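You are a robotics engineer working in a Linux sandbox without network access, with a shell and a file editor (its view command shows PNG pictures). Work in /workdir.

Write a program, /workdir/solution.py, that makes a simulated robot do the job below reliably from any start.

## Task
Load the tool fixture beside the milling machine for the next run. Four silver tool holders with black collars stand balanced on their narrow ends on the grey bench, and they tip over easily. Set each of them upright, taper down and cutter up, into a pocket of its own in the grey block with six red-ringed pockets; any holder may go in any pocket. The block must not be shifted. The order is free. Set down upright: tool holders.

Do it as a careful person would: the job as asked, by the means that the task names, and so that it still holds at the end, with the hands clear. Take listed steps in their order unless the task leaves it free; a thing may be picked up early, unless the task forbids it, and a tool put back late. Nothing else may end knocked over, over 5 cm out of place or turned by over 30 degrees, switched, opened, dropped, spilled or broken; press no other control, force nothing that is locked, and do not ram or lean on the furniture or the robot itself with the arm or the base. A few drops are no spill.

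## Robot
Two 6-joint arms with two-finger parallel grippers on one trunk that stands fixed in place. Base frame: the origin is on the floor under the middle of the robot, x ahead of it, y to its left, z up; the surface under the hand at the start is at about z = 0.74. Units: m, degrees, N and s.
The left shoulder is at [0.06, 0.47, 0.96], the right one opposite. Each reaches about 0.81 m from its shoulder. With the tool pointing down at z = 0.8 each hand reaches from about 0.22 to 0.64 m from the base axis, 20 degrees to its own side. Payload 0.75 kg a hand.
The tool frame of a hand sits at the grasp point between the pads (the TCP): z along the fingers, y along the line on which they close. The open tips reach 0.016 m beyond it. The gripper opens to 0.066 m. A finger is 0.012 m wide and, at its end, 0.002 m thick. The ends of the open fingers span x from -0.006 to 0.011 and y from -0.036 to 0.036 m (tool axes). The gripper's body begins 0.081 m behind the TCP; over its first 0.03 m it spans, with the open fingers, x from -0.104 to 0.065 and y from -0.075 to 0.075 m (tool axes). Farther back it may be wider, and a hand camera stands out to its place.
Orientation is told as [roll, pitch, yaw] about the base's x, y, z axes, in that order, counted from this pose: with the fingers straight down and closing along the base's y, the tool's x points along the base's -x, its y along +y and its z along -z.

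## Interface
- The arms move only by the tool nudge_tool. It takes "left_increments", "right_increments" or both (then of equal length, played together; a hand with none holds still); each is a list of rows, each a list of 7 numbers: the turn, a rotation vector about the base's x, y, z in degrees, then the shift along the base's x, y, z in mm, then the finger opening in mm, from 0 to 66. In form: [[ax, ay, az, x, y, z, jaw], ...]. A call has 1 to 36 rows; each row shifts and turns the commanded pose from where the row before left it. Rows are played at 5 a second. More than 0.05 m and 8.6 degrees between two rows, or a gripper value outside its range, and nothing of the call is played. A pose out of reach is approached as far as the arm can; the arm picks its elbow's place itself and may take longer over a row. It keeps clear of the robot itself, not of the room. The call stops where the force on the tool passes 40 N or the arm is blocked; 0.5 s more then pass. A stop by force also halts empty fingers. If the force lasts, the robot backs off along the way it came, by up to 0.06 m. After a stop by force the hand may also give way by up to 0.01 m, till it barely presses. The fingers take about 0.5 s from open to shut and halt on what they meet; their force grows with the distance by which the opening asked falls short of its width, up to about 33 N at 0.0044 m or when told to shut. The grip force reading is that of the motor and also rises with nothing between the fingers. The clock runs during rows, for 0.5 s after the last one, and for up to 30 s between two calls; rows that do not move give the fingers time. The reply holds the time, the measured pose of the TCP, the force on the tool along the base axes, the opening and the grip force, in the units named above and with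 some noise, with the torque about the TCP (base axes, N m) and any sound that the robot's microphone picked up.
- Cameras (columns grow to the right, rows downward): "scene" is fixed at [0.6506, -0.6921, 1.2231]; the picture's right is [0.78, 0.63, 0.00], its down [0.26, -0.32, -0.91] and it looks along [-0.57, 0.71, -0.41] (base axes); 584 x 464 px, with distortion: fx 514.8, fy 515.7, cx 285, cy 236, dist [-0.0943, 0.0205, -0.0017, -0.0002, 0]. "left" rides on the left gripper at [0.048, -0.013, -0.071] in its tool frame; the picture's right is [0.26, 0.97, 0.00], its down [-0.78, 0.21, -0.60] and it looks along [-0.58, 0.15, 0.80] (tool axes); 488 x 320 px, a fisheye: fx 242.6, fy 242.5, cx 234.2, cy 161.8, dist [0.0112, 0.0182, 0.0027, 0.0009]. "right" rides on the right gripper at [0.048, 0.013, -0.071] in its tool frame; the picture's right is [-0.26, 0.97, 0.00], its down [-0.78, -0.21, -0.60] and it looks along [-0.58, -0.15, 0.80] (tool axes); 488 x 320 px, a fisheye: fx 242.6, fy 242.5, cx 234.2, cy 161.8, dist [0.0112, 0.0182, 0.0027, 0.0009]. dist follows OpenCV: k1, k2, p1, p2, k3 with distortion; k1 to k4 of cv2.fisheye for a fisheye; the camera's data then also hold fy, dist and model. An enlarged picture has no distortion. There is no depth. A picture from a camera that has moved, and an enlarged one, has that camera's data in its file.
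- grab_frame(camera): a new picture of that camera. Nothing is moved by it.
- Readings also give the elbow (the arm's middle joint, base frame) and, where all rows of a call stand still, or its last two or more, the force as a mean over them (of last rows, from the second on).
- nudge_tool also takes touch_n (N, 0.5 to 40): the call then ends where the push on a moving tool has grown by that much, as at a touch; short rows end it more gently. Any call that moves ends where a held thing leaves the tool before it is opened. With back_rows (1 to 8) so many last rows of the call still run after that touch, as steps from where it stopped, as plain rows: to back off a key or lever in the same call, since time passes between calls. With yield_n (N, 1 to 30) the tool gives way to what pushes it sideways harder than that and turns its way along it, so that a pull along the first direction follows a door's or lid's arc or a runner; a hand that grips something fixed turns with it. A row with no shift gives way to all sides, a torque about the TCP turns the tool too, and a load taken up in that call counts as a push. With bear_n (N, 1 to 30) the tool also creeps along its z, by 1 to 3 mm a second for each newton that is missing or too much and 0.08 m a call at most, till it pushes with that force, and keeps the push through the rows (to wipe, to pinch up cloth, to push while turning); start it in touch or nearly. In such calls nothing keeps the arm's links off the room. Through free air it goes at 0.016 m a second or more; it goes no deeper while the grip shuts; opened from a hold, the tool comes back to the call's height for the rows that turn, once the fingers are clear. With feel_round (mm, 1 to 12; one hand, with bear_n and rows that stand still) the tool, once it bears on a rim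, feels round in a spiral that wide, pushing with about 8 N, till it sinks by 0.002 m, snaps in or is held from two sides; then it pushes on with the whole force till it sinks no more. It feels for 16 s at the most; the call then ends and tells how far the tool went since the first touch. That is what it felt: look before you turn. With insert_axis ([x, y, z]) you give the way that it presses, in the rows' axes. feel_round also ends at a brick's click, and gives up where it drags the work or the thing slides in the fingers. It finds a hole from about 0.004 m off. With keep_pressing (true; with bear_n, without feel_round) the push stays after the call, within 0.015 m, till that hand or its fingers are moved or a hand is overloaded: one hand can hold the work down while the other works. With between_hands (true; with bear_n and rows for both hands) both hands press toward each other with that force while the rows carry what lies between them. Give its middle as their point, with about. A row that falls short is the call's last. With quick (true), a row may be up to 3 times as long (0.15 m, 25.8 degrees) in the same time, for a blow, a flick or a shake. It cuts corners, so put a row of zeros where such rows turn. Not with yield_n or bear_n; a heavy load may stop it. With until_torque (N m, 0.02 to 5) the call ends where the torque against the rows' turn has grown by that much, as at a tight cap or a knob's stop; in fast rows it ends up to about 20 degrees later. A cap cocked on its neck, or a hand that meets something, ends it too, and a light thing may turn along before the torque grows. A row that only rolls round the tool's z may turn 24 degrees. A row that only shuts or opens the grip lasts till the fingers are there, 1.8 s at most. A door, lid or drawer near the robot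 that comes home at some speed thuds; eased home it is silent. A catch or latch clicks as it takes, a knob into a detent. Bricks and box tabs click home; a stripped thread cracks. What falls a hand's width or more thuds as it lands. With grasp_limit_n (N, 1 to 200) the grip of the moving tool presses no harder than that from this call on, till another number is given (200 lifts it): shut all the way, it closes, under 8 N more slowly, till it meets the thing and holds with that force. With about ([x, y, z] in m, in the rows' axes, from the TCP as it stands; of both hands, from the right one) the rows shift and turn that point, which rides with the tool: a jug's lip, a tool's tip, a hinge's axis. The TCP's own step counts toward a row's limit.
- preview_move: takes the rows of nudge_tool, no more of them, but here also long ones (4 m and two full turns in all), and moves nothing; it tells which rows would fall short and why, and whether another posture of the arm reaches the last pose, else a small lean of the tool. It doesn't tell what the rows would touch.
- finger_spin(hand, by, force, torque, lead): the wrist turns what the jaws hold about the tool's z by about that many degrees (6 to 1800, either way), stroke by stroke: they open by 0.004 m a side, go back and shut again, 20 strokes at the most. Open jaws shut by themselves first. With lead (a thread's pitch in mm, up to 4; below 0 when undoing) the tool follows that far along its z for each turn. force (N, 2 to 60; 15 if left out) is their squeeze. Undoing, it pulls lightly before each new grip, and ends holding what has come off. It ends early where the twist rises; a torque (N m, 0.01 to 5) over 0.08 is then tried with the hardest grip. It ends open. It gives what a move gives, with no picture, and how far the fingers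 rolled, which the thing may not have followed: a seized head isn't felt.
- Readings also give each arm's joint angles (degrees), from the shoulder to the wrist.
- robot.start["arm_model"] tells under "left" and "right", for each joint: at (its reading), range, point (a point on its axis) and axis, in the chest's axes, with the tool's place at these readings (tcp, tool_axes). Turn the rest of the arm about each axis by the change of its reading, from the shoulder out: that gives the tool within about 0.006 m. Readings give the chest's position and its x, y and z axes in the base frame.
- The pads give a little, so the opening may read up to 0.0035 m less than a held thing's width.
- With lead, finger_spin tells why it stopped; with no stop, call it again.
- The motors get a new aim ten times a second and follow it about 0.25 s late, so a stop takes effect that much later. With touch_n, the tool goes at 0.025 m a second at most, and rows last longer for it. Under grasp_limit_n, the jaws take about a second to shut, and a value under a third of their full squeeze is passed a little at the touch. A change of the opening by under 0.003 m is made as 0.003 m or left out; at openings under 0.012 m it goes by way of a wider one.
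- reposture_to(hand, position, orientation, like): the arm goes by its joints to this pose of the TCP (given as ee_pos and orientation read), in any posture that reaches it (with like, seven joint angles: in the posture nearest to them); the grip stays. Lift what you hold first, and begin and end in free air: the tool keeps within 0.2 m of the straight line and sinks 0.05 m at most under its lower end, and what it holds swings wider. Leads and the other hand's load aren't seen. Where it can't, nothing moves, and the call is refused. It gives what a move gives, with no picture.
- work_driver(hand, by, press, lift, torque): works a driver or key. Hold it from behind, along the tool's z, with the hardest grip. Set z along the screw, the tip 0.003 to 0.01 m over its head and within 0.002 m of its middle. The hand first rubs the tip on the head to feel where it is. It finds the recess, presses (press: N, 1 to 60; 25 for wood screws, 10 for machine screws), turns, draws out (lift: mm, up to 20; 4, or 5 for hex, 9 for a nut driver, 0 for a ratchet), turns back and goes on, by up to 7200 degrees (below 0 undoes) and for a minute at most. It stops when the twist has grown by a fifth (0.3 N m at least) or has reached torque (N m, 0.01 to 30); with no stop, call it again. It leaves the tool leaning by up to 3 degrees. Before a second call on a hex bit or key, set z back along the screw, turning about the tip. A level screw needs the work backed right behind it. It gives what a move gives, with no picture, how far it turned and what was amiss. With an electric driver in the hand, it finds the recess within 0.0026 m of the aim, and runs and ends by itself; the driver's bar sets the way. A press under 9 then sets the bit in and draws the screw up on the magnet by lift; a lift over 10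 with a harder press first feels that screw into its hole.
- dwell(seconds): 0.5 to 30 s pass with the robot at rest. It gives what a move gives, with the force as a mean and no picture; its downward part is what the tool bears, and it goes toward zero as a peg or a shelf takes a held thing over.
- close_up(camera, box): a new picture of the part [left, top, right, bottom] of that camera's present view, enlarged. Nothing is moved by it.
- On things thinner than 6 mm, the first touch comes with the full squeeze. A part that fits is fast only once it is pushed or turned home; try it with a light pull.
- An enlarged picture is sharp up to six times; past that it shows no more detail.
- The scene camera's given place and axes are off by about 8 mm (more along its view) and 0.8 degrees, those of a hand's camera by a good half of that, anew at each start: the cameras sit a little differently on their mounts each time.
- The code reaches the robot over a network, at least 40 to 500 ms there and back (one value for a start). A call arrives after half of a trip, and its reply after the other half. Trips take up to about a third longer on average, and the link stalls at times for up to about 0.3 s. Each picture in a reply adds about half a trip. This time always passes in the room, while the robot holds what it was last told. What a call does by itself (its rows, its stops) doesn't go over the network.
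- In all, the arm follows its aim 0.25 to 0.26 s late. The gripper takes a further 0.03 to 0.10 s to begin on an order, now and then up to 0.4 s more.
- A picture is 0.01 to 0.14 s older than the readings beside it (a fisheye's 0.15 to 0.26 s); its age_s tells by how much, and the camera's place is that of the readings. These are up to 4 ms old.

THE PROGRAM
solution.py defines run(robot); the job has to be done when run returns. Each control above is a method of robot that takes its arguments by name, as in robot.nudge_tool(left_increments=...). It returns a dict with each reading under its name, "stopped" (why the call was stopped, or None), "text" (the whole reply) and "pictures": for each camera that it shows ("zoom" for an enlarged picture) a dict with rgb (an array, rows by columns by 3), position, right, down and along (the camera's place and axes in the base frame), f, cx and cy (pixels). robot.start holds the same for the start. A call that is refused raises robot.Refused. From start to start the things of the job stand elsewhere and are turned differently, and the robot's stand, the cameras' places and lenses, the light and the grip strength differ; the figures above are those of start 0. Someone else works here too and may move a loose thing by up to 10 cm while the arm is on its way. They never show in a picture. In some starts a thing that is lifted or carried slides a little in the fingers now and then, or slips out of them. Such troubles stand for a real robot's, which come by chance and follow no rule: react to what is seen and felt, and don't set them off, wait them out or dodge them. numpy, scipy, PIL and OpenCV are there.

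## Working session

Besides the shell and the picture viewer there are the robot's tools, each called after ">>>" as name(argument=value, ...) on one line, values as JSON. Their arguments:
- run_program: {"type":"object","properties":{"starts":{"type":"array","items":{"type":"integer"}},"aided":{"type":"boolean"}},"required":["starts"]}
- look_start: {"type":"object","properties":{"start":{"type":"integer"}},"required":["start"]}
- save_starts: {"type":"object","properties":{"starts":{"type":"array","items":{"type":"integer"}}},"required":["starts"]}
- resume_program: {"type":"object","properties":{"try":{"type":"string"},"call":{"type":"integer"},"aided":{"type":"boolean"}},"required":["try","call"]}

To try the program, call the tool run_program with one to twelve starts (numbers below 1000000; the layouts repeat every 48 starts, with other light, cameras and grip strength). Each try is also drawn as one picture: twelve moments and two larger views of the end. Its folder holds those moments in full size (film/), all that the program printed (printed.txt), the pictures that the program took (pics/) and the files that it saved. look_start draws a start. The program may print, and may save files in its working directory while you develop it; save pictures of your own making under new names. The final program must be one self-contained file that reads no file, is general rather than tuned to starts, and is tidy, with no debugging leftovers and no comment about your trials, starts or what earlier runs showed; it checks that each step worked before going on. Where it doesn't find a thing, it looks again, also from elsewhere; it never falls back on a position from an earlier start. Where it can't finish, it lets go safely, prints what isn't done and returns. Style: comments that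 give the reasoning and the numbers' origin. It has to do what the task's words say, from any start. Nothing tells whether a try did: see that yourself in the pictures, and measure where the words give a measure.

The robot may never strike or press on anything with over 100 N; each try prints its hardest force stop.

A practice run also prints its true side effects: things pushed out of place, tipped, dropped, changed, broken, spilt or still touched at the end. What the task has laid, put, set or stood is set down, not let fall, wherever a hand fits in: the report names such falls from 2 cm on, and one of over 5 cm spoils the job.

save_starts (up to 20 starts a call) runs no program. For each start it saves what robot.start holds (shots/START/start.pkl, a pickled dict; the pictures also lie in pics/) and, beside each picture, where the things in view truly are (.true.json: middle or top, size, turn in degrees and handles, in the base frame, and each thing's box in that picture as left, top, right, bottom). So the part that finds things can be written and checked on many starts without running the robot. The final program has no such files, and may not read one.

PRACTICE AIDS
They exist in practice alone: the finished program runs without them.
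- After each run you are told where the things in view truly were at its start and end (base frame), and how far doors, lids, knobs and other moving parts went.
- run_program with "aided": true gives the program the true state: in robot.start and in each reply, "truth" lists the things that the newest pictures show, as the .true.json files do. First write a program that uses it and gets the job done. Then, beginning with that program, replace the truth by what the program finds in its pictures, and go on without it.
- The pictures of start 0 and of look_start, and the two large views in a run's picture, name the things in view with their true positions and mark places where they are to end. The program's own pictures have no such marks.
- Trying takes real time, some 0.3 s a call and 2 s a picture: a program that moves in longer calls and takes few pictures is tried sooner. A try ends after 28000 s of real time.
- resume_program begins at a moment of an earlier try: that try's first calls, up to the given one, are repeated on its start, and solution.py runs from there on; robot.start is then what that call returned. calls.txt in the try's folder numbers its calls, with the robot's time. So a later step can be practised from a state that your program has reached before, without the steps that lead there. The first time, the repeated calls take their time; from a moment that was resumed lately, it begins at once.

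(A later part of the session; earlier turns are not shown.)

```bash
cd /workdir/dev; cat src/e_world.py src/f_plan.py
```

```text
# ---------------------------------------------------------------- the cell

# How loosely a holder is known when it is first found, in its own axes.
STANDING, SEATED = sigmas((10, 10, 0.5), (0.1, 0.1, 0)), sigmas(2, (1.5, 1.5, 0))
LYING, PROPPED = sigmas((3, 8, 8), (8, 4, 0)), sigmas(12, (10, 10, 0))


class Cell:
    """What is known of the rack, the holders and the arms, and the looking for it."""

    def __init__(self, robot):
        self.robot, self.estimate = robot, Filter()
        self.arms = {side: Arm(robot, side, self.estimate) for side in ("left", "right")}
        self.overview = Picture("scene", robot.start["pictures"]["scene"])
        self.rack, self.holders = None, []
        self.bench_span = [0.28, 0.43]  # the bench has at least these x, and its holders'
        self.failures = []              # the tool poses at which steps have failed
        self.start_over()

    def start_over(self):
        """Forgets all that has been seen."""
        for thing in filter(None, [self.rack, *self.holders]):
            self.estimate.forget(thing)
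        self.rack, self.holders = None, []
        # The sizes of the errors follow the task's figures. Those of the readings act
        # like fixed offsets of the joints, largest in the wrist, and a sag under load.
        self.estimate.reset(("scene", "mount"), sigmas((5, 5, 9), 0.7))
        for side in self.arms:
            self.estimate.reset((side, "mount"), sigmas((3, 3, 5), 0.35))
            self.estimate.reset((side, "joints"), np.array([0.9, 0.6, 0.6, 2.2, 1.8, 3.0]) * DEG)
            self.estimate.reset((side, "sag"), np.array([0.05, 0.3, 0.3, 0.5, 0.7, 0.5]) * DEG)

    def other(self, arm):
        return next(other for other in self.arms.values() if other is not arm)

    def held_by(self, arm):
        return next((holder for holder in self.holders if holder.arm is arm), None)

    def carrier(self, thing):
        """The frame with which a thing moves."""
        if thing.arm:
            return thing.arm.tool()
        return np.eye(4) if thing.pocket is None else self.where(self.rack)

    def where(self, thing):
        return self.carrier(thing) @ thing.base @ from_vector(self.estimate[thing])

    def nut(self, holder):
        return self.where(holder)[:3, 3]

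    def seats(self):
        """Where a holder is in each pocket: its flange rests on the ring."""
        seats = apply(self.where(self.rack), POCKETS) - UP * FLANGE_UNDERSIDE
        return np.maximum(seats, [-np.inf, -np.inf, BENCH - FOOT])

    def pocket_at(self, place):
        """The pocket whose hole lies straight under or over a place, if any."""
        misses = np.linalg.norm((self.seats() - place)[:, :2], axis=1)
        return int(misses.argmin()) if misses.min() < RING_INNER - 5 * MM else None

    def put(self, thing, frame, sigma, arm=None, pocket=None):
        """Takes a thing to be at this pose from now on, in a hand or pocket if given."""
        thing.arm, thing.pocket = arm, pocket
        thing.base = inverse(self.carrier(thing)) @ frame
        self.estimate.reset(thing, sigma)

    def hold(self, holder, arm, nut, axis, sigma):
        """Puts a holder into a hand; its y axis is the line on which the fingers close."""
        across = arm.tool()[:3, 1]
        ahead = unit(np.cross(across, axis))
        self.put(holder, pose(np.column_stack([ahead, across, np.cross(ahead, across)]), nut), sigma, arm)

    def drop(self, holder):
        self.holders.remove(holder)
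        self.estimate.forget(holder)

    def camera(self, name):
        arm = self.arms.get(name)
        given = arm.tool() @ arm.camera_mount if arm else self.overview.given_pose
        return given @ from_vector(self.estimate[name, "mount"])

    def take(self, name):
        """A new picture. A hand camera's pose also tells where its arm has crept to."""
        picture = Picture(name, self.robot.grab_frame(camera=name)["pictures"][name])
        if name in self.arms:
            arm = self.arms[name]
            arm.angles = arm.backward(picture.given_pose @ inverse(arm.camera_mount))
        return picture

    def enlarge(self, thing):
        """The scene camera's enlarged picture of a thing, if it has that in view."""
        view, (half_x, half_y) = self.overview, RACK_HALF / MM
        around = (box((-half_x, half_x), (-half_y, half_y), (-10, 10)) if thing.red
                  else box((-50, 50), (-50, 50), (-150, 15)))
        pixels = view.project(apply(inverse(self.camera("scene")) @ self.where(thing), around.corners))
        low = np.maximum(pixels.min(0) - 14, 0)
        high = np.minimum(pixels.max(0) + 14, view.size - 1)
        if (high - low).min() < 20:
            return None
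        reply = self.robot.close_up(camera="scene", box=[int(v) for v in (*low, *high)])
        return Picture("scene", reply["pictures"]["zoom"])

    def in_sight(self, picture, points, thing=None, only_grippers=False):
        """Which points (camera's frame) the arms and the other holders leave in view."""
        camera = self.camera(picture.camera)
        seen = picture.contains(picture.project(points)) & (points[:, 2] > 0)
        if any(thing is arm.fingers for arm in self.arms.values()):
            return seen
        balls = [balls_of(self.where(other)) for other in self.holders if other is not thing]
        for arm in self.arms.values():
            to_tool, solids = inverse(arm.tool()) @ camera, gripper_solids(round(arm.opening / MM))
            if picture.camera == arm.side:
                solids = solids[-4:]  # of its own hand a camera sees only the fingers
            else:
                balls.append(arm.link_balls())
            for solid in solids:
                seen &= ~solid.hides(to_tool[:3, 3], apply(to_tool, points))
        if only_grippers:
            return seen
        balls = np.vstack(balls)
        middles = apply(inverse(camera), balls[:, :3])
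        along = unit(points) @ middles.T
        behind = (along > 0) & (along < np.linalg.norm(points, axis=-1, keepdims=True))
        return seen & ~(behind & ((middles ** 2).sum(-1) - along ** 2 < balls[:, 3] ** 2)).any(-1)

    def match(self, picture, thing):
        """Fits a thing near where it is expected. Returns the fit, and a function
        that hands it to the filter."""
        keys = [thing, (picture.camera, "mount")] + [self.rack] * (thing.pocket is not None)
        for arm in {thing.arm, self.arms.get(picture.camera)} - {None}:
            keys += [(arm.side, "joints"), (arm.side, "sag")]

        def predict():
            return inverse(self.camera(picture.camera)) @ self.where(thing)

        def visible(frame):
            rows = thing.outline(inverse(frame)[:3, 3])
            seen = self.in_sight(picture, apply(frame, rows[:, :3]), thing)
            if picture.camera in self.arms and not thing.red:
                # A black edge doesn't show before a black finger either: look on past it.
                past = 3 * apply(frame, rows[:, :3] + rows[:, 6:9])
                seen &= (rows[:, 9] == 0) | self.in_sight(picture, past, thing, only_grippers=True)
            return rows[seen]

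        expected = predict()
        _, slopes = self.estimate.linearise(predict, keys, expected)
        # What the model leaves out (play in the joints, errors of the shapes): 0.5 mm
        # and 0.2 degrees, and 0.5 % of the range since blur changes apparent sizes.
        sight = np.append(inverse(expected)[:3, 3], np.zeros(3)) * 0.005
        noise = np.diag(sigmas(0.5, 0.2) ** 2) + np.outer(sight, sight)
        spread = slopes @ self.estimate.covariance @ slopes.T + noise
        fit = Fit(picture, thing, expected, spread, visible)
        return fit, functools.partial(self.estimate.update, predict, keys, fit, noise)

    def see(self, picture, thing):
        """Updates a thing from a picture. True if it is there, False if it clearly
        isn't, and None if the picture doesn't tell."""
        if picture is None:
            return None
        fit, accept = self.match(picture, thing)
        if fit.count < (50 if thing.red else 30):
            return None
        # By chance alone up to 0.45 of an outline's points meet some edge.
        if fit.share > 0.55 and fit.contrast > (0.75 if thing.red else 0.4):
            accept()
            return True
        blurred = np.linalg.norm(fit.frame[:3, 3]) / picture.focal[0] > 2.2 * MM
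        return False if not blurred and (fit.share < 0.25 or fit.share + fit.contrast < 0.7) else None

    def review(self, picture):
        """Updates all things from a picture, and seeks those that are missing or gone."""
        if self.see(picture, self.rack) is False:
            self.find_rack(picture)
        for holder in list(self.holders):
            if not holder.arm and self.see(picture, holder) is False:
                self.drop(holder)
        if len(self.holders) < HOLDER_COUNT:
            self.find_standing(picture)

    def find_rack(self, picture):
        """Seeks the six rings over the whole bench, in a view as from straight above."""
        to_camera, old = inverse(self.camera(picture.camera)), self.rack
        cell = 3 * MM
        radius = np.hypot(*np.mgrid[-12:13, -12:13]) * cell
        ring, hole = (radius > RING_INNER) & (radius < RING_OUTER), radius < RING_INNER
        pattern = (ring / ring.sum() - 0.7 * hole / hole.sum()).astype(np.float32)
        grid = bench_grid(cell, BENCH + RACK_HEIGHT)
        red = sample(picture.redness, picture.project(apply(to_camera, grid)))
        rings = cv2.filter2D(np.fmax(red, picture.redness.min()) - picture.redness.min(), -1, pattern)
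        rings = cv2.dilate(rings, np.ones((3, 3)))  # the view's scale is a little off
        # Half a turn covers all looks. Counted from a known turn, the pockets keep their numbers.
        options = []
        for turn in spin(2, np.arange(-90, 90, 3) * DEG) @ (self.where(old)[:3, :3] if old else np.eye(3)):
            steps = np.round(POCKETS @ turn.T / cell).astype(int)
            total = sum(np.roll(rings, -step[:2], (0, 1)) for step in steps)
            options.append((total.max(), pose(turn, grid.reshape(-1, 3)[total.argmax()])))
        frame = max(options, key=lambda option: option[0])[1]
        self.rack = Thing(rack_outline)
        self.put(self.rack, frame, sigmas((15, 15, 0.5), (0.1, 0.1, 4)))
        fit, accept = self.match(picture, self.rack)
        # Four rings would also fit a rack that stands one row further on: both ends must show.
        ends = fit.rows[:, 1] / POCKETS[:, 1].max()
        if min((ends > 0.6).sum(), (ends < -0.6).sum()) > 25 and fit.share > 0.6 and fit.contrast > 0.75:
            accept()
            if old:
                self.estimate.forget(old)
            return True
        self.estimate.forget(self.rack)
        self.rack = old
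        return False

    def beside_rack(self, points):
        """How far outside the rack's outline points lie, seen from above."""
        rack = self.where(self.rack)
        return (np.abs((points - rack[:3, 3]) @ rack[:3, :2]) - RACK_HALF).max(-1)

    def places_near(self, picture, cell, height, most):
        """A grid of places. A hand camera sees far ones so blurred that clutter would fit."""
        places = bench_grid(cell, height).reshape(-1, 3)
        away = np.linalg.norm(places - self.camera(picture.camera)[:3, 3], axis=1)
        return places[(away < most) | (picture.camera not in self.arms)]

    def likely_holders(self, picture, places, turns, most):
        """The poses, of all places with all turns, at which a picture looks most like a holder."""
        to_camera = inverse(self.camera(picture.camera))
        # Two quick sieves: the nut is darker than something near it,
        around = np.vstack([np.zeros(3), circle(8) * 35 * MM])
        dark = sample(picture.darkness, picture.project(apply(to_camera, places)[:, None] + around))
        places = places[dark[:, 0] - dark.min(1) > 0.3]
        places = places[self.in_sight(picture, apply(to_camera, places))]
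        if not len(places):
            return []
        # and it is dark all across, darker than the flange. Each pose is turned about its
        # axis to face the camera, so that all seen from the same angle share one outline.
        frames = pose(turns, places[:, None]).reshape(-1, 4, 4)
        views = to_camera @ frames
        nuts = views[:, :3, 3]
        eyes = -np.einsum("nji,nj->ni", views[:, :3, :3], nuts)
        views = views @ pose(spin(2, np.arctan2(eyes[:, 1], eyes[:, 0])))
        probes = np.array([(12, -9, 0), (12, 9, 0), (16, 0, 0),
                           (8, -18, -36), (8, 18, -36), (22, 0, -39)]) * MM
        dark = sample(picture.darkness, picture.project(apply(views, probes)))
        chosen = np.flatnonzero(dark[:, :3].min(1) - np.median(dark[:, 3:], axis=1) > 0.2)
        slant = np.round(np.arccos(unit(eyes[chosen])[:, 2]) / (6 * DEG))
        merit = np.zeros(len(frames))
        for value in np.unique(slant):
            group = chosen[slant == value]
            away = np.median(np.linalg.norm(eyes[group], axis=1))
            rows = holder_outline(spin(1, value * 6 * DEG)[:, 2] * away)
            merit[group] = contrast(picture, rows, views[group], False)
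        best = []
        while len(best) < most and merit.max() > 0.35:
            best.append(frames[merit.argmax()])
            apart = np.linalg.norm(np.cross(nuts, unit(nuts[merit.argmax()])), axis=1)
            merit[(apart < 20 * MM) & (frames[:, :3, 2] @ best[-1][:3, 2] > 0.8)] = 0
        return best

    def find_standing(self, picture):
        """Adds the holders that a picture shows standing on the bench."""
        places = self.places_near(picture, 3 * MM, BENCH - FOOT, 0.6)
        frames = self.likely_holders(picture, places[self.beside_rack(places) > 10 * MM], np.eye(3), 7)
        for holder in self.admit(picture, [(frame, STANDING) for frame in frames]):
            x = self.nut(holder)[0]
            self.bench_span = [min(self.bench_span[0], x), max(self.bench_span[1], x)]

    def find_strays(self, picture):
        """Adds the holders that a hand camera's picture shows sitting in a pocket, or fallen."""
        for holder in self.admit(picture, [(seat, SEATED) for seat in shift(self.seats())]):
            self.put(holder, self.where(holder), SEATED, pocket=self.pocket_at(self.nut(holder)))
        guesses, headings = [], spin(2, np.arange(0, 360, 10) * DEG)[:, None]
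        # The nut's height and the lean: lying on the bench, propped up, and on top of the rack.
        for height, leans in ((20, [94]), (45, [75]), (80, [55, 94]), (105, [30, 75]), (140, [20, 50])):
            turns = (headings @ spin(1, np.array(leans) * DEG)).reshape(-1, 3, 3)
            places = self.places_near(picture, 4 * MM, BENCH + height * MM, 0.48)
            places = places[(height < 50) | (self.beside_rack(places) < 60 * MM)]
            guesses += [(frame, LYING if height == 20 else PROPPED)
                        for frame in self.likely_holders(picture, places, turns, 5)]
< truncated lines 279-438 >
...orners).min(-1))
        if carried:
            load = on_axis(tools @ inverse(arm.tool()) @ cell.where(carried), BALLS[:, 0])
            apart = np.linalg.norm(load[..., None, :] - balls[:, :3], axis=-1) - balls[:, 3]
            room = np.minimum(apart.min(-1), gaps_to_furniture(cell, load)) - BALLS[:, 1]
            gap, low = np.minimum(gap, room.min(-1)), 0
        else:  # an empty hand stays over all holders, since one may have been moved
            low = np.maximum(OVER_ALL - corners[..., 2].min(-1), 0)
        margin = arm.margin(tools)
        swing = (np.diff(arm.backward(tools), axis=-2) ** 2).sum((-1, -2)) * tools.shape[-3]
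        length = np.linalg.norm(np.diff(tools[..., :3, 3], axis=-2), axis=-1).sum(-1)
        risk = 8 * tightness(gap - 4 * MM, 10 * MM) + 2 * tightness(margin, 3 * DEG) + 50 * low
        return 2 * length + 0.3 * np.sqrt(swing) + risk.mean(-1), gap, margin

    chance, best = np.random.default_rng(len(cell.failures)), np.zeros((2, 6))
    spread = np.array([0.06, 0.06, 0.06, 20 * DEG, 0 if carried else 10 * DEG, 0])
    for _ in range(3):
        for scale in (1, 0.6, 0.35, 0.2):
            bends = best + scale * spread * chance.normal(size=(60, 2, 6))
            bends[:4] = best + np.array([0, 0.04, 0.08, 0.12])[:, None, None] * np.eye(6)[2] * scale
            best = bends[judge(bent(bends, 21))[0].argmin()]
        way = bent(best, 81)
        _, gap, margin = judge(way)
        if (gap.min() > min(6 * MM, gap[[0, -1]].min() - 2 * MM)
                and margin.min() > min(0, margin[0]) - 3 * DEG):
            return way[1:]
    raise Trouble(f"the {arm.side} arm has no clear way")


def lookout(cell, arm, place, distance, swing, tilt):
    """A pose over all holders, near this swing and tilt, from which the hand camera has
    a place in the part of its view that the fingers leave free, 19 degrees off their line."""
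    extras = np.array([0, 0.04, 0.08, 0.14, 0.2, 0.3])
    sights = arm.camera_mount[:3, 3] + np.outer(distance + extras, spin(1, -19 * DEG)[:, 2])
    tools = np.array([poses_at(arm, place, sight) for sight in sights])
    corners = gripper_corners(tools, JAW_OPEN)
    free = ((corners[..., 2].min(-1) > OVER_ALL) & (arm.margin(tools) > 4 * DEG)
            & (gaps_to_furniture(cell, corners).min(-1) > 15 * MM)
            & (gaps_to_balls(tools, JAW_OPEN, obstacles(cell, arm)) > 15 * MM))
    if not free.any():
        raise Trouble(f"the {arm.side} camera can't be brought to see {place.round(2)}")
    cost = 8 * extras[:, None, None] + 2 * np.abs(TILTS[:, None] - tilt) + np.abs(SWINGS - swing)
    return tools[free][cost[free].argmin()]


def reach_cost(cell, arm, grips, rise):
    """The poses that the hand passes as it comes in along its fingers to these grips and
    lifts by rise (or the reverse), and how hard that is for the arm."""
    tools = np.array([shift(UP * lift) @ grips for lift in (0, rise / 2, rise)]
                     + [grips @ shift(-UP * back) for back in (0.03, 0.06)])
    margin = np.minimum(arm.margin(tools[:3], loaded=True).min(0), arm.margin(tools[3:]).min(0))
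    elbow = arm.backward(tools)[..., 2].min(0)
    cost = (np.where(margin < 0, np.inf, 2 * tightness(margin, 6 * DEG))
            + 6 * tightness(elbow - arm.LOWEST[2], 10 * DEG))  # stops by friction, see paced
    for failed in cell.failures:  # what has failed is tried in another way next time
        apart = (grips - failed)[..., :3, :] / [0.6, 0.6, 0.6, 0.04]
        cost += 3 * np.exp(-(apart ** 2).sum((-1, -2)))
    return tools, cost


def judge_grips(cell, arm, grips, opening, frames):
    """The cost of taking or leaving an upright holder with these tool poses (by swing),
    and the gap that the gripper then leaves to a holder at each of the frames."""
    tools, cost = reach_cost(cell, arm, grips, HOVER + FOOT - BENCH)
    cost += gap_cost(gaps_to_furniture(cell, gripper_corners(tools, opening)).min((0, -1)))
    gaps = [gaps_to_balls(tools, opening, balls_of(frame)).min(0) for frame in frames]
    return cost + 0.3 * SWINGS ** 2, np.reshape(gaps, (len(frames), *cost.shape))


def distance_over(places, frames):
    """How far places lie from the nearest of the holders at these frames, seen from above."""
    balls = np.reshape([balls_of(frame) for frame in frames], (-1, 4))
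    apart = np.linalg.norm(places[..., None, :2] - balls[:, :2], axis=-1) - balls[:, 3]
    return apart.min(-1, initial=1)


def bench_places(cell):
    """Places for a standing holder, 30 mm apart, over the part of the bench that is sure."""
    places = bench_grid(30 * MM, BENCH - FOOT).reshape(-1, 3)
    x, y = places.T[:2]
    return places[(x > cell.bench_span[0]) & (x < cell.bench_span[1]) & (y > -0.5) & (y < 0.3)]


def relay_places(cell):
    """Three places on the bench beside the rack, where one arm can leave a holder for the other."""
    places = bench_places(cell)
    places = places[cell.beside_rack(places) > 55 * MM]
    return np.unique([places[np.hypot(places[:, 0] - x, 0.7 * places[:, 1]).argmin()]
                      for x in (0.28, 0.34, 0.4)], axis=0)


def plan(cell):
    """The cheapest moves that seat all standing holders, or else as many as can be.

    Dijkstra's search goes over the sets of taken places, which are the pockets,
    the relay places and the places where the holders stand."""
    frames, holders, fallen = list(shift(np.vstack([cell.seats(), relay_places(cell)]))), {}, set()
    goals, pockets = frozenset(range(len(frames))), frozenset(range(len(POCKETS)))
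    for holder in cell.holders:
        if holder.pocket is None:
            frames.append(cell.where(holder))
        if holder.pocket is None and is_fallen(frames[-1]):
            fallen.add(len(frames) - 1)
        else:
            holders[len(frames) - 1 if holder.pocket is None else holder.pocket] = holder
    places, arms = np.array(frames)[:, :3, 3], list(cell.arms.values())
    openings = [JAW_RELEASE if index in pockets else JAW_OPEN for index in range(len(frames))]

    @functools.lru_cache(maxsize=None)
    def judged(index):
        costs, gaps = map(np.array, zip(*(
            judge_grips(cell, arm, grips_at(arm, places[index]), openings[index], frames)
            for arm in arms)))
        if index in goals:
            gaps[:, [distance_over(places[index], [frame]) < 35 * MM for frame in frames]] = 0
        return costs + 5 * (TILTS[:, None] - BEST_TILT) ** 2, gaps

    @functools.lru_cache(maxsize=None)
    def costs_among(index, others):
        costs, gaps = judged(index)
        return costs + gap_cost(gaps[:, list(others | fallen)].min(1, initial=1))

    ticket, done, best = itertools.count(), set(), (np.inf, [])
    queue = [(0, next(ticket), frozenset(holders), [])]
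    while queue and best[0]:
        total, _, taken, moves = heapq.heappop(queue)
        if taken in done:
            continue
        done.add(taken)
        if len(taken - pockets) < best[0]:
            best = len(taken - pockets), moves
        for source, goal in itertools.product(taken, goals - taken):
            others = taken - {source}
            pick = costs_among(source, others)
            both = pick.min(-1) + costs_among(goal, others).min(-1)
            side, tilt = np.unravel_index(both.argmin(), both.shape)
            if both.min() < np.inf:
                move = source, arms[side], (tilt, pick[side, tilt].argmin()), goal
                # A move as such costs as much as the tightest grip; balancing costs double.
                cost = total + both.min() + (4 if goal in pockets else 8)
                heapq.heappush(queue, (cost, next(ticket), others | {goal}, moves + [move]))
    return [Move(holders.get(source), NUT, arm, grips_at(arm, places[source])[way],
                 openings[source], places[goal]) for source, arm, way, goal in best[1]]


def plan_righting(cell, holder, part):
    """The best way to take a fallen holder by this part, as (cost, move).

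    By its nut it can be turned upright. By its flange, at its middle of weight, it
    can only be laid down again where the nut is easier to get at."""
    frame = cell.where(holder)
    axis, place = frame[:3, 2], on_axis(frame, [part])[0]
    # The hand heads toward the cutter or the foot, tilts in the holder's upright plane,
    # rolls about its axis, and stays back so far that the fingertips clear what it lies on.
    way, tilt, roll, back = (values.ravel() for values in np.meshgrid(
        (1, -1), np.arange(-50, 61, 8) * DEG, np.arange(-48, 49, 8) * DEG, np.arange(0, 11, 2) * MM))
    turns = (Rotation.from_rotvec(np.outer(roll, axis)).as_matrix()
             @ turned(np.arctan2(way * axis[1], way * axis[0]), tilt))
    grips = pose(turns, place) @ shift(-PAD_MIDDLE - np.outer(back, UP))
    awkward = 4 * roll ** 2 + (back / (6 * MM)) ** 3
    final = tilt + way * lean(frame)  # the tool's tilt when the holder is upright
    if part == NUT:  # past 66 degrees no pocket is in reach, and past the ends not even the bench
        awkward += np.interp(final / DEG, (-70, 0, 55, 75, 100), (6, 0, 0, 2, 5), np.inf, np.inf)
    else:            # at a small angle the cutter would meet the gripper's body
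        awkward += np.where(np.abs(np.cos(final)) > 0.7, np.inf, 9 + 2 * tilt ** 2)
    # The rack's rim can come between the gripper's corners, so it counts as a row of balls.
    rim = circle(80)[:, :2] / np.abs(circle(80)).max(1, keepdims=True) * RACK_HALF
    rim = apply(cell.where(cell.rack), np.pad(rim, ((0, 0), (0, 1))))
    rim = np.column_stack(np.broadcast_arrays(*rim.T[:2], BENCH + RACK_HEIGHT - 2 * MM, 0))
    options = [(np.inf, None)]
    for arm, play in itertools.product(cell.arms.values(), np.array([10, 7, 4.5]) * MM):
        opening = min(WIDTH[part] + 2 * play, JAW_OPEN)
        tools, cost = reach_cost(cell, arm, grips, max(HOVER - place[2], 0))
        gaps = gaps_to_furniture(cell, gripper_corners(tools, opening)).min(0)
        tips = gripper_corners(np.eye(4), opening)[:, 2] > 0
        cost += awkward + gap_cost(gaps[:, ~tips].min(-1)) + gap_cost(5 * gaps[:, tips].min(-1))
        chosen = np.flatnonzero(cost < np.inf)
        if len(chosen):
            gaps = gaps_to_balls(tools[:, chosen], opening, np.vstack([rim, obstacles(cell, arm, holder)]))
            cost = cost[chosen] + gap_cost(play) + gap_cost(gaps.min(0))
            options.append((cost.min(), Move(holder, part, arm, grips[chosen[cost.argmin()]], opening, None)))
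    return min(options, key=lambda option: option[0])


def next_move(cell):
    """A fallen holder comes first if it is easy to take, else when the others are out of its way."""
    fallen = [holder for holder in cell.holders if holder.pocket is None and is_fallen(cell.where(holder))]
    cost, righting = min((plan_righting(cell, holder, part) for holder in fallen for part in (NUT, FLANGE)),
                         key=lambda option: option[0], default=(np.inf, None))
    return righting if cost < 10 else next(iter(plan(cell)), righting)


def best_bed(cell, holder):
    """A pose in which to lay a held holder down, and the tool's pose for it: with room all
    round, and so that the same arm can then take it by its nut from the cutter's side."""
    arm, places = holder.arm, bench_places(cell)
    places[:, 2] = BENCH + WIDTH[FLANGE] / 2
    # It swivels between the pads as it meets the bench, so the tool can stay fairly steep.
    in_hand = inverse(arm.tool()) @ cell.where(holder)
    angle = np.arctan2(in_hand[0, 2], in_hand[2, 2])
    swivel = np.copysign(np.clip(abs(angle), 50 * DEG, 130 * DEG), angle) - angle
    in_hand = pose(spin(1, swivel), PAD_MIDDLE) @ shift(-PAD_MIDDLE) @ in_hand
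    # The holder's frame heads as the tool does, so it lies down forward or backward.
    headings = bearing(arm, places) + np.arange(-150, 151, 15)[:, None] * DEG
    beds = (pose(spin(2, headings) @ spin(1, np.copysign(90 * DEG, -angle)), places)
            @ shift(-UP * FLANGE)).reshape(-1, 4, 4)
    releases = beds @ inverse(in_hand)
    regrips = pose(turned(np.arctan2(beds[:, 1, 2], beds[:, 0, 2]), -26 * DEG), beds[:, :3, 3])
    balls = on_axis(beds, BALLS[:, 0])
    others = [cell.where(other) for other in cell.holders if other is not holder]
    room = (np.minimum(cell.beside_rack(balls), distance_over(balls, others)) - BALLS[:, 1]).min(-1)
    costs = [gap_cost(room / 4) + 20 * np.abs(beds[:, 0, 3] - 0.4)]
    for grips in (releases, regrips):
        tools, cost = reach_cost(cell, arm, grips, HOVER - BENCH)
        corners = gripper_corners(shift(UP * 20 * MM) @ grips, JAW_OPEN)  # the tips may be low
        costs.append(cost + gap_cost(gaps_to_furniture(cell, corners).min(-1))
                     + gap_cost(gaps_to_balls(tools, JAW_OPEN, obstacles(cell, arm, holder)).min(0)))
    cost = costs[0] + costs[1] + np.minimum(costs[2], 15)
    if cost.min() == np.inf:
        raise Trouble(f"the {arm.side} arm reaches no place for its holder")
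    return beds[cost.argmin()], releases[cost.argmin()]


def best_site(cell, holder, wanted, urgent):
    """The place and heading at which to set a holder down as it now sits in the fingers."""
    arm, frame = holder.arm, cell.where(holder)
    others = [cell.where(other) for other in cell.holders if other is not holder]
    # It goes straight down if its foot is in a pocket already, or if the matter is urgent.
    foot = on_axis(frame, [FOOT])[0]
    below, pocket = np.append(foot[:2], BENCH - FOOT), cell.pocket_at(foot)
    if pocket is not None and (urgent or foot[2] < BENCH + RACK_HEIGHT):
        return cell.seats()[pocket], np.arctan2(frame[1, 0], frame[0, 0])
    if (urgent and min(cell.beside_rack(below), distance_over(below, others)) > 30 * MM
            and abs(below[0] - np.clip(below[0], *cell.bench_span)) < 15 * MM):
        return below, np.arctan2(frame[1, 0], frame[0, 0])
    bench = bench_places(cell)
    for places in (cell.seats(), bench[cell.beside_rack(bench) > 55 * MM]):
        options = [(np.inf, None, None)]
        for place in [*places, *[wanted] * (wanted is not None)]:
            if distance_over(place, others) > 35 * MM:
                headings = bearing(arm, place) + SWINGS
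                grips = pose(spin(2, headings), place) @ inverse(frame) @ arm.tool()
                costs, gaps = judge_grips(cell, arm, grips, JAW_RELEASE, others)
                costs += gap_cost(gaps.min(0, initial=1)) + 3 * (place is not wanted)
                costs += (40 if urgent else 2) * np.linalg.norm(place - below)
                if cell.pocket_at(place) is None:  # should it topple, it had better meet nothing
                    costs += 2 * tightness(min(cell.beside_rack(place), distance_over(place, others)), 0.1)
                options.append((costs.min(), place, headings[costs.argmin()]))
        cost, place, heading = min(options, key=lambda option: option[0])
        if cost < np.inf:
            return place, heading
    return None, None
```

```bash
cd /workdir/dev; cat src/g_job.py; cat mk.sh hooks.py exp5.py
```

```text
# ---------------------------------------------------------------- the job

MOST_STEPS = 40  # four or five moves do it when nothing goes wrong


class Job:
    """The steps of the work. Each raises Trouble if its check fails."""

    def __init__(self, robot):
        self.cell, self.troubles = Cell(robot), (Trouble, robot.Refused)
        self.target = np.eye(4)         # the tool pose at which the present step aims
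        self.surveyed = False
        self.findable = HOLDER_COUNT    # how many holders the last search came to
        self.rounds = 0                 # how often the moves have run out too early
        self.setbacks = 0               # how many steps in a row have failed

    # ------------------------------------------------------------ getting about

    def travel(self, arm, target):
        arm.follow(find_way(self.cell, arm, target), (22 if arm.load else 32) * MM)

    def look_at(self, arm, place, distance, swing, tilt):
        """A hand camera's picture of a place."""
        self.park(self.cell.other(arm))
        self.travel(arm, lookout(self.cell, arm, place, distance, swing, tilt))
        return self.cell.take(arm.side)

    def park(self, arm):
        """Takes an arm up and to its own side, out of the scene camera's line of sight."""
        eye = self.cell.overview.given_pose[:3, 3]
        sight = unit(np.append(np.mean(WORK_AREA, axis=1), BENCH - FOOT) - eye)
        places = np.array([[0.3, np.sign(arm.shoulder[1]) * y, 1.1] for y in (0.44, 0.66)])
        aside = np.linalg.norm(np.cross(places - eye, sight), axis=1)
        place = places[np.minimum(aside, 0.12).argmax()]
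        # With a holder the tool keeps its tilt, and only the wrist goes to its usual place.
        turn = turned(bearing(arm, place), attitude(arm, arm.tool())[1] if arm.load else 0.0)
        place = place + arm.lengths[2] * (UP + turn[:, 2])
        if np.linalg.norm(arm.tool()[:3, 3] - place) > 0.05:
            self.travel(arm, pose(turn, place))

    def withdraw(self, arm):
        """Opens a hand gently, and takes it back along its fingers and up over all holders."""
        def too_low():
            return OVER_ALL - gripper_corners(arm.tool(), JAW_OPEN)[:, 2].min()

        if arm.jaw < WIDTH[NUT]:
            free = max(JAW_RELEASE, WIDTH[arm.gripped()] + 14 * MM)
            arm.grip(*np.clip(arm.opening + np.array([-3, 1, 5, 13, 25, 52]) * MM, 0, free))
        arm.load = 0
        if too_low() > 5 * MM:
            with contextlib.suppress(Trouble):  # straight up is clear of a holder too
                arm.line(arm.tool() @ shift(-UP * 60 * MM), 12 * MM)
        if too_low() > 5 * MM:
            arm.line(shift(UP * (too_low() + 5 * MM)) @ arm.tool(), 20 * MM)
        if arm.opening < JAW_OPEN - 3 * MM:
            arm.grip(JAW_OPEN)

    # ------------------------------------------------------------ finding things

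    def views(self, swing):
        """Pictures of the whole bench, one by one: the scene camera's, then those of the
        free hands, beginning where the last step took place."""
        cell, last = self.cell, self.target[:2, 3]
        for arm in cell.arms.values():
            self.park(arm)
        yield cell.take("scene")
        # A hand camera's view begins just before the spot and reaches far beyond it.
        spots = itertools.product((0.21, 0.38), (0.3, 0.14, 0.02, -0.12, -0.3, -0.46))
        for spot in sorted(spots, key=lambda spot: np.linalg.norm(spot - last) + (spot[1] * last[1] < 0)):
            arm = cell.arms["left" if spot[1] > 0 else "right"]
            with contextlib.suppress(Trouble):
                yield self.look_at(cell.other(arm) if arm.load else arm,
                                   np.append(spot, BENCH + 0.03), 0.32, swing, 0)

    def locate_rack(self):
        cell = self.cell
        if not any(cell.find_rack(picture) for picture in self.views(0)):
            raise Trouble("the rack can't be found")
        cell.see(cell.enlarge(cell.rack), cell.rack)

    def survey(self):
        """Views of the rack in different postures tell each arm's errors apart."""
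        cell, self.surveyed = self.cell, False
        cell.start_over()
        for arm in cell.arms.values():
            cell.see(cell.take(arm.side), arm.fingers)
        self.locate_rack()
        for arm in cell.arms.values():
            for swing, tilt in np.array([(0, 15), (-40, 40), (40, 40)]) * DEG:
                with contextlib.suppress(Trouble):
                    picture = self.look_at(arm, cell.where(cell.rack)[:3, 3], 0.27, swing, tilt)
                    cell.see(picture, arm.fingers)
                    cell.review(picture)
        self.surveyed, self.findable, self.setbacks = True, HOLDER_COUNT, 0

    def search(self):
        """Seeks the missing holders, each time from other sides."""
        cell = self.cell
        for picture in self.views((0, 60, -60)[self.rounds % 3] * DEG):
            cell.review(picture)
            if len(cell.holders) < HOLDER_COUNT and picture.camera in cell.arms:
                cell.find_strays(picture)
            if len(cell.holders) == HOLDER_COUNT:
                break
        self.findable = len(cell.holders)

    def inspect(self, holders):
        """Looks at the rack from several sides till each of these holders has been seen.
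        Those that aren't there, or don't sit right, count as seated no more."""
        cell = self.cell
        middle = cell.where(cell.rack)[:3, 3] - UP * FLANGE_UNDERSIDE
        arm = cell.arms["left" if middle[1] > 0 else "right"]
        for swing, tilt in np.array([(0, 24), (-60, 34), (60, 34), (0, 52)]) * DEG:
            if holders:
                picture = self.look_at(arm, middle, 0.24, swing, tilt)
                if cell.see(picture, cell.rack) is False:
                    self.locate_rack()
                    raise Trouble("the rack isn't where it was")
                holders = [holder for holder in holders if not self.sits_right(picture, holder)]
        for holder in holders:
            cell.drop(holder)

    def sits_right(self, picture, holder):
        cell = self.cell
        cell.estimate.loosen(holder, sigmas(2, (2, 2, 0)))
        return (cell.see(picture, holder) and not is_fallen(cell.where(holder))
                and cell.nut(holder)[2] - cell.seats()[holder.pocket, 2] < 6 * MM)

    # ------------------------------------------------------------ handling a holder

    def pick(self, move):
        """Grips a holder, with a look at each stage of the way, and lifts it."""
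        cell, (holder, part, arm, self.target, opening, _) = self.cell, move
        planned = cell.where(holder)

        def grip(back):
            if holder not in cell.holders or len(cell.holders) < self.findable:
                raise Trouble("a holder isn't where it was")
            change = (cell.where(holder) - planned)[:3]
            if np.linalg.norm(change[:, 3]) > 15 * MM or np.linalg.norm(change[:, 2]) > 6 * DEG:
                raise Trouble("a holder isn't quite where it seemed to be")
            return shift(change[:, 3]) @ move.grip @ shift(-UP * back)

        cell.review(self.look_at(arm, planned[:3, 3], 0.17, *attitude(arm, move.grip)[:2]))
        if opening < JAW_OPEN:
            arm.grip(opening)
        for back, step in ((60 * MM, 20 * MM), (25 * MM, 10 * MM), (0, 7 * MM)):
            arm.follow(find_way(cell, arm, grip(back)) if back > 50 * MM
                       else straight(arm.tool(), grip(back)), step)
            cell.estimate.loosen(holder, sigmas((1, 1, 0), 0))
            if not (cell.see(cell.take(arm.side), holder) or cell.see(cell.enlarge(holder), holder)):
                cell.drop(holder)
            if arm.settle(grip(back), 1.2 * MM + back / 15) > 4 * MM + back / 15:
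                raise Trouble(f"the {arm.side} hand doesn't get to its holder")
        arm.grip(*np.minimum(WIDTH[part] + np.array([22, 12, 8, 4, 0, -4, -10]) * MM, opening), 0)
        if abs(arm.opening - WIDTH[part] + 2 * MM) > 4 * MM:  # the pads give by up to 3.5 mm
            raise Trouble("the fingers didn't close where they should")
        frame = cell.where(holder)
        cell.hold(holder, arm, frame[:3, 3], frame[:3, 2], sigmas(1.5, (2, 2, 0)))
        self.observe(holder)
        self.lift(holder)

    def lift(self, holder):
        """Lifts a holder straight up till it clears the rack. A stop takes effect a quarter
        of a second late, so a slow hand is still round a holder that has begun to slip."""
        rise = HOVER - self.cell.nut(holder)[2]
        if rise > 5 * MM:
            holder.arm.line(shift(UP * rise) @ holder.arm.tool(), 4 * MM, load=1)
            self.observe(holder)

    def observe(self, holder):
        """Sees how a holder sits in the fingers, where it may have slid or swung.
        Returns what the same pictures tell of the rack, as see does."""
        cell, arm = self.cell, holder.arm
        if arm.opening < 0.5 * MM:  # the thinnest cutter reads 0.9 mm
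            cell.drop(holder)
            self.target = arm.tool()
            raise Trouble("a holder has slipped out of the fingers")
        picture, enlarged, before = cell.take(arm.side), cell.enlarge(holder), cell.where(holder)
        # It sits as before, or has slid a little, or hangs from the pads at any angle.
        pads = apply(arm.tool(), PAD_MIDDLE[None])[0] - UP * 5 * MM
        axes = [unit(share * before[:3, 2] + (1 - share) * UP) for share in (0, 0.65, 0.35)]
        guesses = [(before[:3, 3], before[:3, 2], 8)] + [
            (pads - axis * arm.gripped(), axis, 12) for axis in axes]
        cell.estimate.loosen(holder, sigmas((0.7, 0.2, 0.7), (0.2, 0.7, 0)))
        while not any([cell.see(picture, holder), cell.see(enlarged, holder)]):
            if not guesses:
                cell.put(holder, before, sigmas(3, (3, 3, 0)), arm)
                raise Trouble("the holder can't be seen in the fingers")
            nut, axis, loose = guesses.pop(0)
            cell.hold(holder, arm, nut, axis, sigmas((loose, 1, loose), (2, loose, 0)))
        verdicts = [cell.see(picture, cell.rack), cell.see(enlarged, cell.rack)]
        return any(verdicts) or (False if False in verdicts else None)

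    def lay_down(self, holder):
        """Lays a holder that can't be set upright from its present grip on the bench."""
        cell, arm = self.cell, holder.arm
        self.lift(holder)
        bed, self.target = best_bed(cell, holder)
        self.travel(arm, shift(UP * 0.15) @ self.target)
        self.observe(holder)
        arm.line(shift(UP * 30 * MM) @ self.target, 12 * MM)
        arm.line(self.target, 5 * MM)
        arm.line(self.target, 4 * MM, load=0)
        cell.put(holder, bed, sigmas(8, (6, 6, 0)))  # it may roll a little
        self.withdraw(arm)

    def place(self, holder, wanted=None):
        """Carries a holder to a pocket or a place on the bench, and sets it down there."""
        cell, arm = self.cell, holder.arm
        site, heading = best_site(cell, holder, wanted, arm.gripped() == CUTTER or self.setbacks > 3)
        if site is None or arm.gripped() == FLANGE:
            return self.lay_down(holder)
        pocket = cell.pocket_at(site)

        def resting():
            return pose(spin(2, heading), site if pocket is None else cell.seats()[pocket])

        def over(height):
            return shift(UP * height) @ resting() @ inverse(cell.where(holder)) @ arm.tool()

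        def foot():
            """Where the holder's foot is, from where it is to rest."""
            return (on_axis(cell.where(holder), [FOOT]) - on_axis(resting(), [FOOT]))[0]

        self.target, hover = over(0), HOVER - site[2]
        if np.linalg.norm(foot()[:2]) > 12 * MM or resting()[:3, 1] @ arm.tool()[:3, 1] < 0.99:
            self.lift(holder)
            self.travel(arm, over(hover))
        # The play in a pocket shrinks from 11 mm at the pull stud to 1 mm at the flange.
        for height, within in ((hover, 3 * MM), (40 * MM, 2 * MM), (14 * MM, 1.2 * MM)):
            if foot()[2] > height - 10 * MM:
                if height < hover:
                    arm.line(over(height), 8 * MM)
                if self.observe(holder) is False and not cell.see(cell.enlarge(cell.rack), cell.rack):
                    self.lift(holder)
                    self.locate_rack()
                    raise Trouble("the rack isn't where it was")
                if arm.settle(over(height), within) > within + 4 * MM:
                    self.lift(holder)
                    raise Trouble("a holder doesn't get to its place")
        for depth in np.array([1, 2, 3]) * MM:
            arm.line(over(0), 4 * MM)
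            arm.line(over(-depth), 4 * MM, load=0)
            self.observe(holder)
            # On the bench it tips at 4 degrees: a foot of radius 5.5 mm, the weight 80 mm up.
            if foot()[2] < depth + 1 * MM and lean(cell.where(holder)) < (2 if pocket is None else 5) * DEG:
                break
            if pocket is None:
                site = site + foot() * [1, 1, 0]
        else:
            self.lift(holder)
            raise Trouble("a holder doesn't come to rest upright")
        cell.put(holder, resting(), STANDING if pocket is None else SEATED, pocket=pocket)
        self.withdraw(arm)
        if pocket is None:
            cell.review(cell.take(arm.side))
        elif not self.sits_right(cell.take(arm.side), holder):
            self.inspect([holder])

    # ------------------------------------------------------------ the whole

    def advance(self):
        """Takes the next step from whatever state things are in; False if there is none."""
        cell = self.cell
        for arm in cell.arms.values():
            holder = cell.held_by(arm)
            if holder:
                arm.grip(0, 0)
                self.observe(holder)
                self.place(holder)
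                return True
            self.withdraw(arm)
        if not self.surveyed or self.setbacks > 4:  # so many suggest a wrong picture of things
            self.survey()
        if len(cell.holders) < self.findable:
            self.search()
        move = next_move(cell)
        if move:
            self.pick(move)
            self.place(move.holder, move.site)
            return True
        self.inspect([holder for holder in cell.holders if holder.pocket is not None])
        # What can't be taken may have been misjudged: it is sought anew, like what is missing.
        for holder in [holder for holder in cell.holders if holder.pocket is None]:
            cell.drop(holder)
        self.findable, self.rounds = HOLDER_COUNT, self.rounds + 1
        return len(cell.holders) < HOLDER_COUNT and self.rounds < 4

    def work(self):
        for _ in range(MOST_STEPS):
            try:
                if not self.advance():
                    break
                self.setbacks = 0
            except self.troubles as trouble:
                self.setbacks += 1
                print(f"Going on in another way: {trouble}.")
                self.cell.failures.append(self.target)

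    def finish(self):
        """Sets down what is still held, clears the hands, and tells what isn't done."""
        cell = self.cell
        for arm in cell.arms.values():
            holder = cell.held_by(arm)
            if holder:
                balls = balls_of(cell.where(holder))
                ground = BENCH + RACK_HEIGHT * (cell.beside_rack(balls[:, :3]) < balls[:, 3])
                with contextlib.suppress(*self.troubles):
                    arm.line(shift(-UP * (balls[:, 2] - balls[:, 3] - ground).min()) @ arm.tool(), 6 * MM)
                cell.drop(holder)
            with contextlib.suppress(*self.troubles):
                self.withdraw(arm)
                self.park(arm)
        missing = HOLDER_COUNT - sum(holder.pocket is not None for holder in cell.holders)
        print(f"Not done: {missing} of the {HOLDER_COUNT} holders aren't in a pocket." if missing
              else "All holders sit upright in their pockets.")


def run(robot):
    job = Job(robot)
    try:
        job.work()
    finally:
        job.finish()
#!/bin/sh
# mk.sh [dev|final]
cd /workdir/dev; cat src/*.py > sol.py
if [ "$1" = final ]; then cp sol.py ../solution.py; elif [ "$1" = dev ]; then cat sol.py $2 hooks.py rec.py > ../solution.py; fi

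# ---- development hooks ----
import traceback as _tb, time as _time
np.set_printoptions(precision=1, suppress=True, linewidth=220)
_S = []
def _snapshot(c, p, t):
    things = [a.fingers for a in c.arms.values()] + [c.rack] + c.holders
    name = lambda k: k if isinstance(k, tuple) else (things.index(k) if k in things else ('x', id(k)))
    return dict(v=2, call=len(c.robot.log) - 1, cam=p.camera, thing=things.index(t), blocks={name(k): v for k, v in c.estimate.blocks.items()},
                state=c.estimate.state.copy(), cov=c.estimate.covariance.astype('f8'),
                arms={s: (a.angles.copy(), a.opening, a.load) for s, a in c.arms.items()},
                things=[x and (x.base.copy(), x.arm and x.arm.side, x.pocket) for x in things], span=list(c.bench_span))
_D = dict(f=None, cell=None, n=0)
def _say(*a):
    if _D['f'] is None: _D['f'] = open('dbg.txt', 'w')
    c = _D['cell']; L = getattr(c.robot, 'log', []) if c else []
    print(f'[{len(L)-1}]', *a, file=_D['f'], flush=True)
def _truth(c, near):
    for n, k, r in c.robot.log[::-1][:1]:
        T = r.get('truth') or []
        if isinstance(T, dict): T = [x for v in T.values() for x in (v['things'] if isinstance(v, dict) else v)]
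        T = [x for x in T if x['name'] == near[0]]
        if T: return min(T, key=lambda x: np.linalg.norm(np.array(x['centre']) - near[1]))
def _wrap(cls, name):
    def deco(fn):
        old = getattr(cls, name); setattr(cls, name, lambda *a, **k: fn(old, *a, **k))
    return deco
@_wrap(Cell, '__init__')
def _(old, s, r): old(s, r); _D['cell'] = s
@_wrap(Cell, 'match')
def _(old, s, p, t, *a, **k):
    out = old(s, p, t, *a, **k); _D['fit'] = out[0]; return out
@_wrap(Cell, 'see')
def _(old, s, p, t, *a, **k):
    if p is None: return old(s, p, t, *a, **k)
    rel = lambda: inverse(s.camera(p.camera)) @ s.where(t) @ shift(UP * (-0.038 if t in s.holders else 0))
    sn = _snapshot(s, p, t); b = rel(); r = old(s, p, t, *a, **k); f = _D['fit']; sn['result'] = r; _S.append(sn)
    if r is None and not t.arm: return r
    name = 'rack' if t.red else f'h{s.holders.index(t)}' if t in s.holders else 'fing'
    msg = f"  see {p.camera[0]}{'z' if p.dist is None else ' '} {name} {r} {f.count}/{f.share:.2f}/{f.contrast:.2f} sur {getattr(f,'surprise',0):.1f} upd {s.camera(p.camera)[:3,:3]@(rel()-b)[:3,3]/MM}"
    if name != 'fing':
        mid = on_axis(s.where(t), [-0.035 if t.red else -0.038])[0]; x = _truth(s, ('tool holder rack' if t.red else 'tool holder', mid))
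        if x: msg += f" err {(mid-x['centre'])/MM} tilt {x['tilt']}/{lean(s.where(t))/DEG:.1f} z {x['foot_top_z'][0]}"
        if t.arm: msg += f" nut {(inverse(t.arm.tool())@s.where(t))[:3,3]/MM} ax {np.arcsin((inverse(t.arm.tool())@s.where(t))[:2,2])/DEG} foot {on_axis(s.where(t),[FOOT])[0]/MM}"
    _say(msg); return r
@_wrap(Arm, 'follow')
def _(old, s, tools, *a, **k):
    try: return old(s, tools, *a, **k)
    finally:
        e = to_vector(inverse(tools[-1]) @ s.tool())
        _say(f" move {s.side[0]} to {tools[-1][:3,3]/MM} miss {(s.tool()-tools[-1])[:3,3]/MM} {np.linalg.norm(e[3:])/DEG:.1f}deg F {s.force} w {s.opening/MM:.1f} el {s.angles[2]/DEG:.0f} t {s.robot.log[-1][2].get('clock')}")
@_wrap(Arm, 'grip')
def _(old, s, *a, **k):
    old(s, *a, **k); _say(f" grip {s.side[0]} {a[-1]/MM:.0f} -> {s.opening/MM:.1f} N {s.robot.log[-1][2].get(s.side+'_grasp_force')}")
@_wrap(Job, 'pick')
def _(old, s, m):
    _say(f'PICK h{s.cell.holders.index(m.holder)} {m.arm.side} swing/tilt/roll {np.array(attitude(m.arm,m.grip))/DEG} open {m.opening/MM:.0f} at {s.cell.nut(m.holder)/MM} lean {lean(s.cell.where(m.holder))/DEG:.0f}'); return old(s, m)
_bs = best_site
def best_site(c, h, w, u):
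    r = _bs(c, h, w, u); _say('SITE', r[0] is not None and (r[0] / MM, c.pocket_at(r[0]), round(r[1] / DEG)), 'wanted' if r[0] is w else 'OTHER'); return r
for _n in ('search', 'lay_down', 'inspect', 'locate_rack', 'finish', 'survey'):
    _wrap(Job, _n)(lambda old, *a, _n=_n: (_say(_n.upper(), 'cpu', round(_time.process_time())), old(*a))[1])
@_wrap(Cell, 'admit')
def _(old, s, p, fr):
    r = old(s, p, fr)
    for h in r: _say('ADMIT', s.nut(h) / MM, 'lean', round(lean(s.where(h)) / DEG))
    return r
@_wrap(Cell, 'drop')
def _(old, s, h): _say('DROP', s.nut(h) / MM); old(s, h)
_T0 = Trouble.__init__
def _T(s, *a): _T0(s, *a); _say('TROUBLE', *a)
Trouble.__init__ = _T
_run1 = run
import builtins as _bi
def print(*a, **k):
    if 'file' in k: return _bi.print(*a, **k)
    _D['n'] += 1; s = ' '.join(map(str, a)).replace('Going on in another way: ', '')
    if _D['n'] < 7 or not str(a[0]).startswith('Going'): _bi.print(s if s.startswith('EXC') else s[:90], **k)
def run(robot):
    t0 = _time.process_time()
    try: _run1(robot)
    except Exception: _say(_tb.format_exc()); print('EXC', _tb.format_exc()[-300:])
    _pk.dump(_S, open('snaps.pkl', 'wb'))
    _say('cpu', round(_time.process_time() - t0), 'clock', [r['clock'] for n, k, r in robot.log if 'clock' in r][-1])

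_X = dict(n=0, rng=None, most=2)
_pick0 = Job.pick
def _pick(self, m):
    cell=self.cell; standing = not is_fallen(cell.where(m.holder)) and m.holder.pocket is None
    _pick0(self, m)
    if _X['rng'] is None: _X['rng'] = np.random.default_rng(int(abs(cell.robot.start['left_ee_pos'][0])*1e4)+int(cell.overview.focal[0]*10))
    rng=_X['rng']; arm=m.arm
    if standing and _X['n'] < _X['most'] and not _X.get('skip'):
        _X['n'] += 1; _X['skip']=True
        foot=on_axis(cell.where(m.holder),[FOOT])[0]; a=rng.random()*2*np.pi; h=rng.uniform(0.01,0.05)
        T=shift([foot[0],foot[1],BENCH+h])@from_vector(np.array([0,0,0,np.cos(a)*0.11,np.sin(a)*0.11,0]))@shift(-foot)
        arm.line(T@arm.tool(),12*MM); _say('TOPPLE',round(a/DEG-90),round(h/MM))
        arm.grip(JAW_OPEN,JAW_OPEN); arm.line(shift(UP*0.06)@arm.tool(),20*MM,load=0); arm.grip(0,0,0); self.observe(m.holder)
    elif standing or 1: _X['skip']=False
Job.pick=_pick
```

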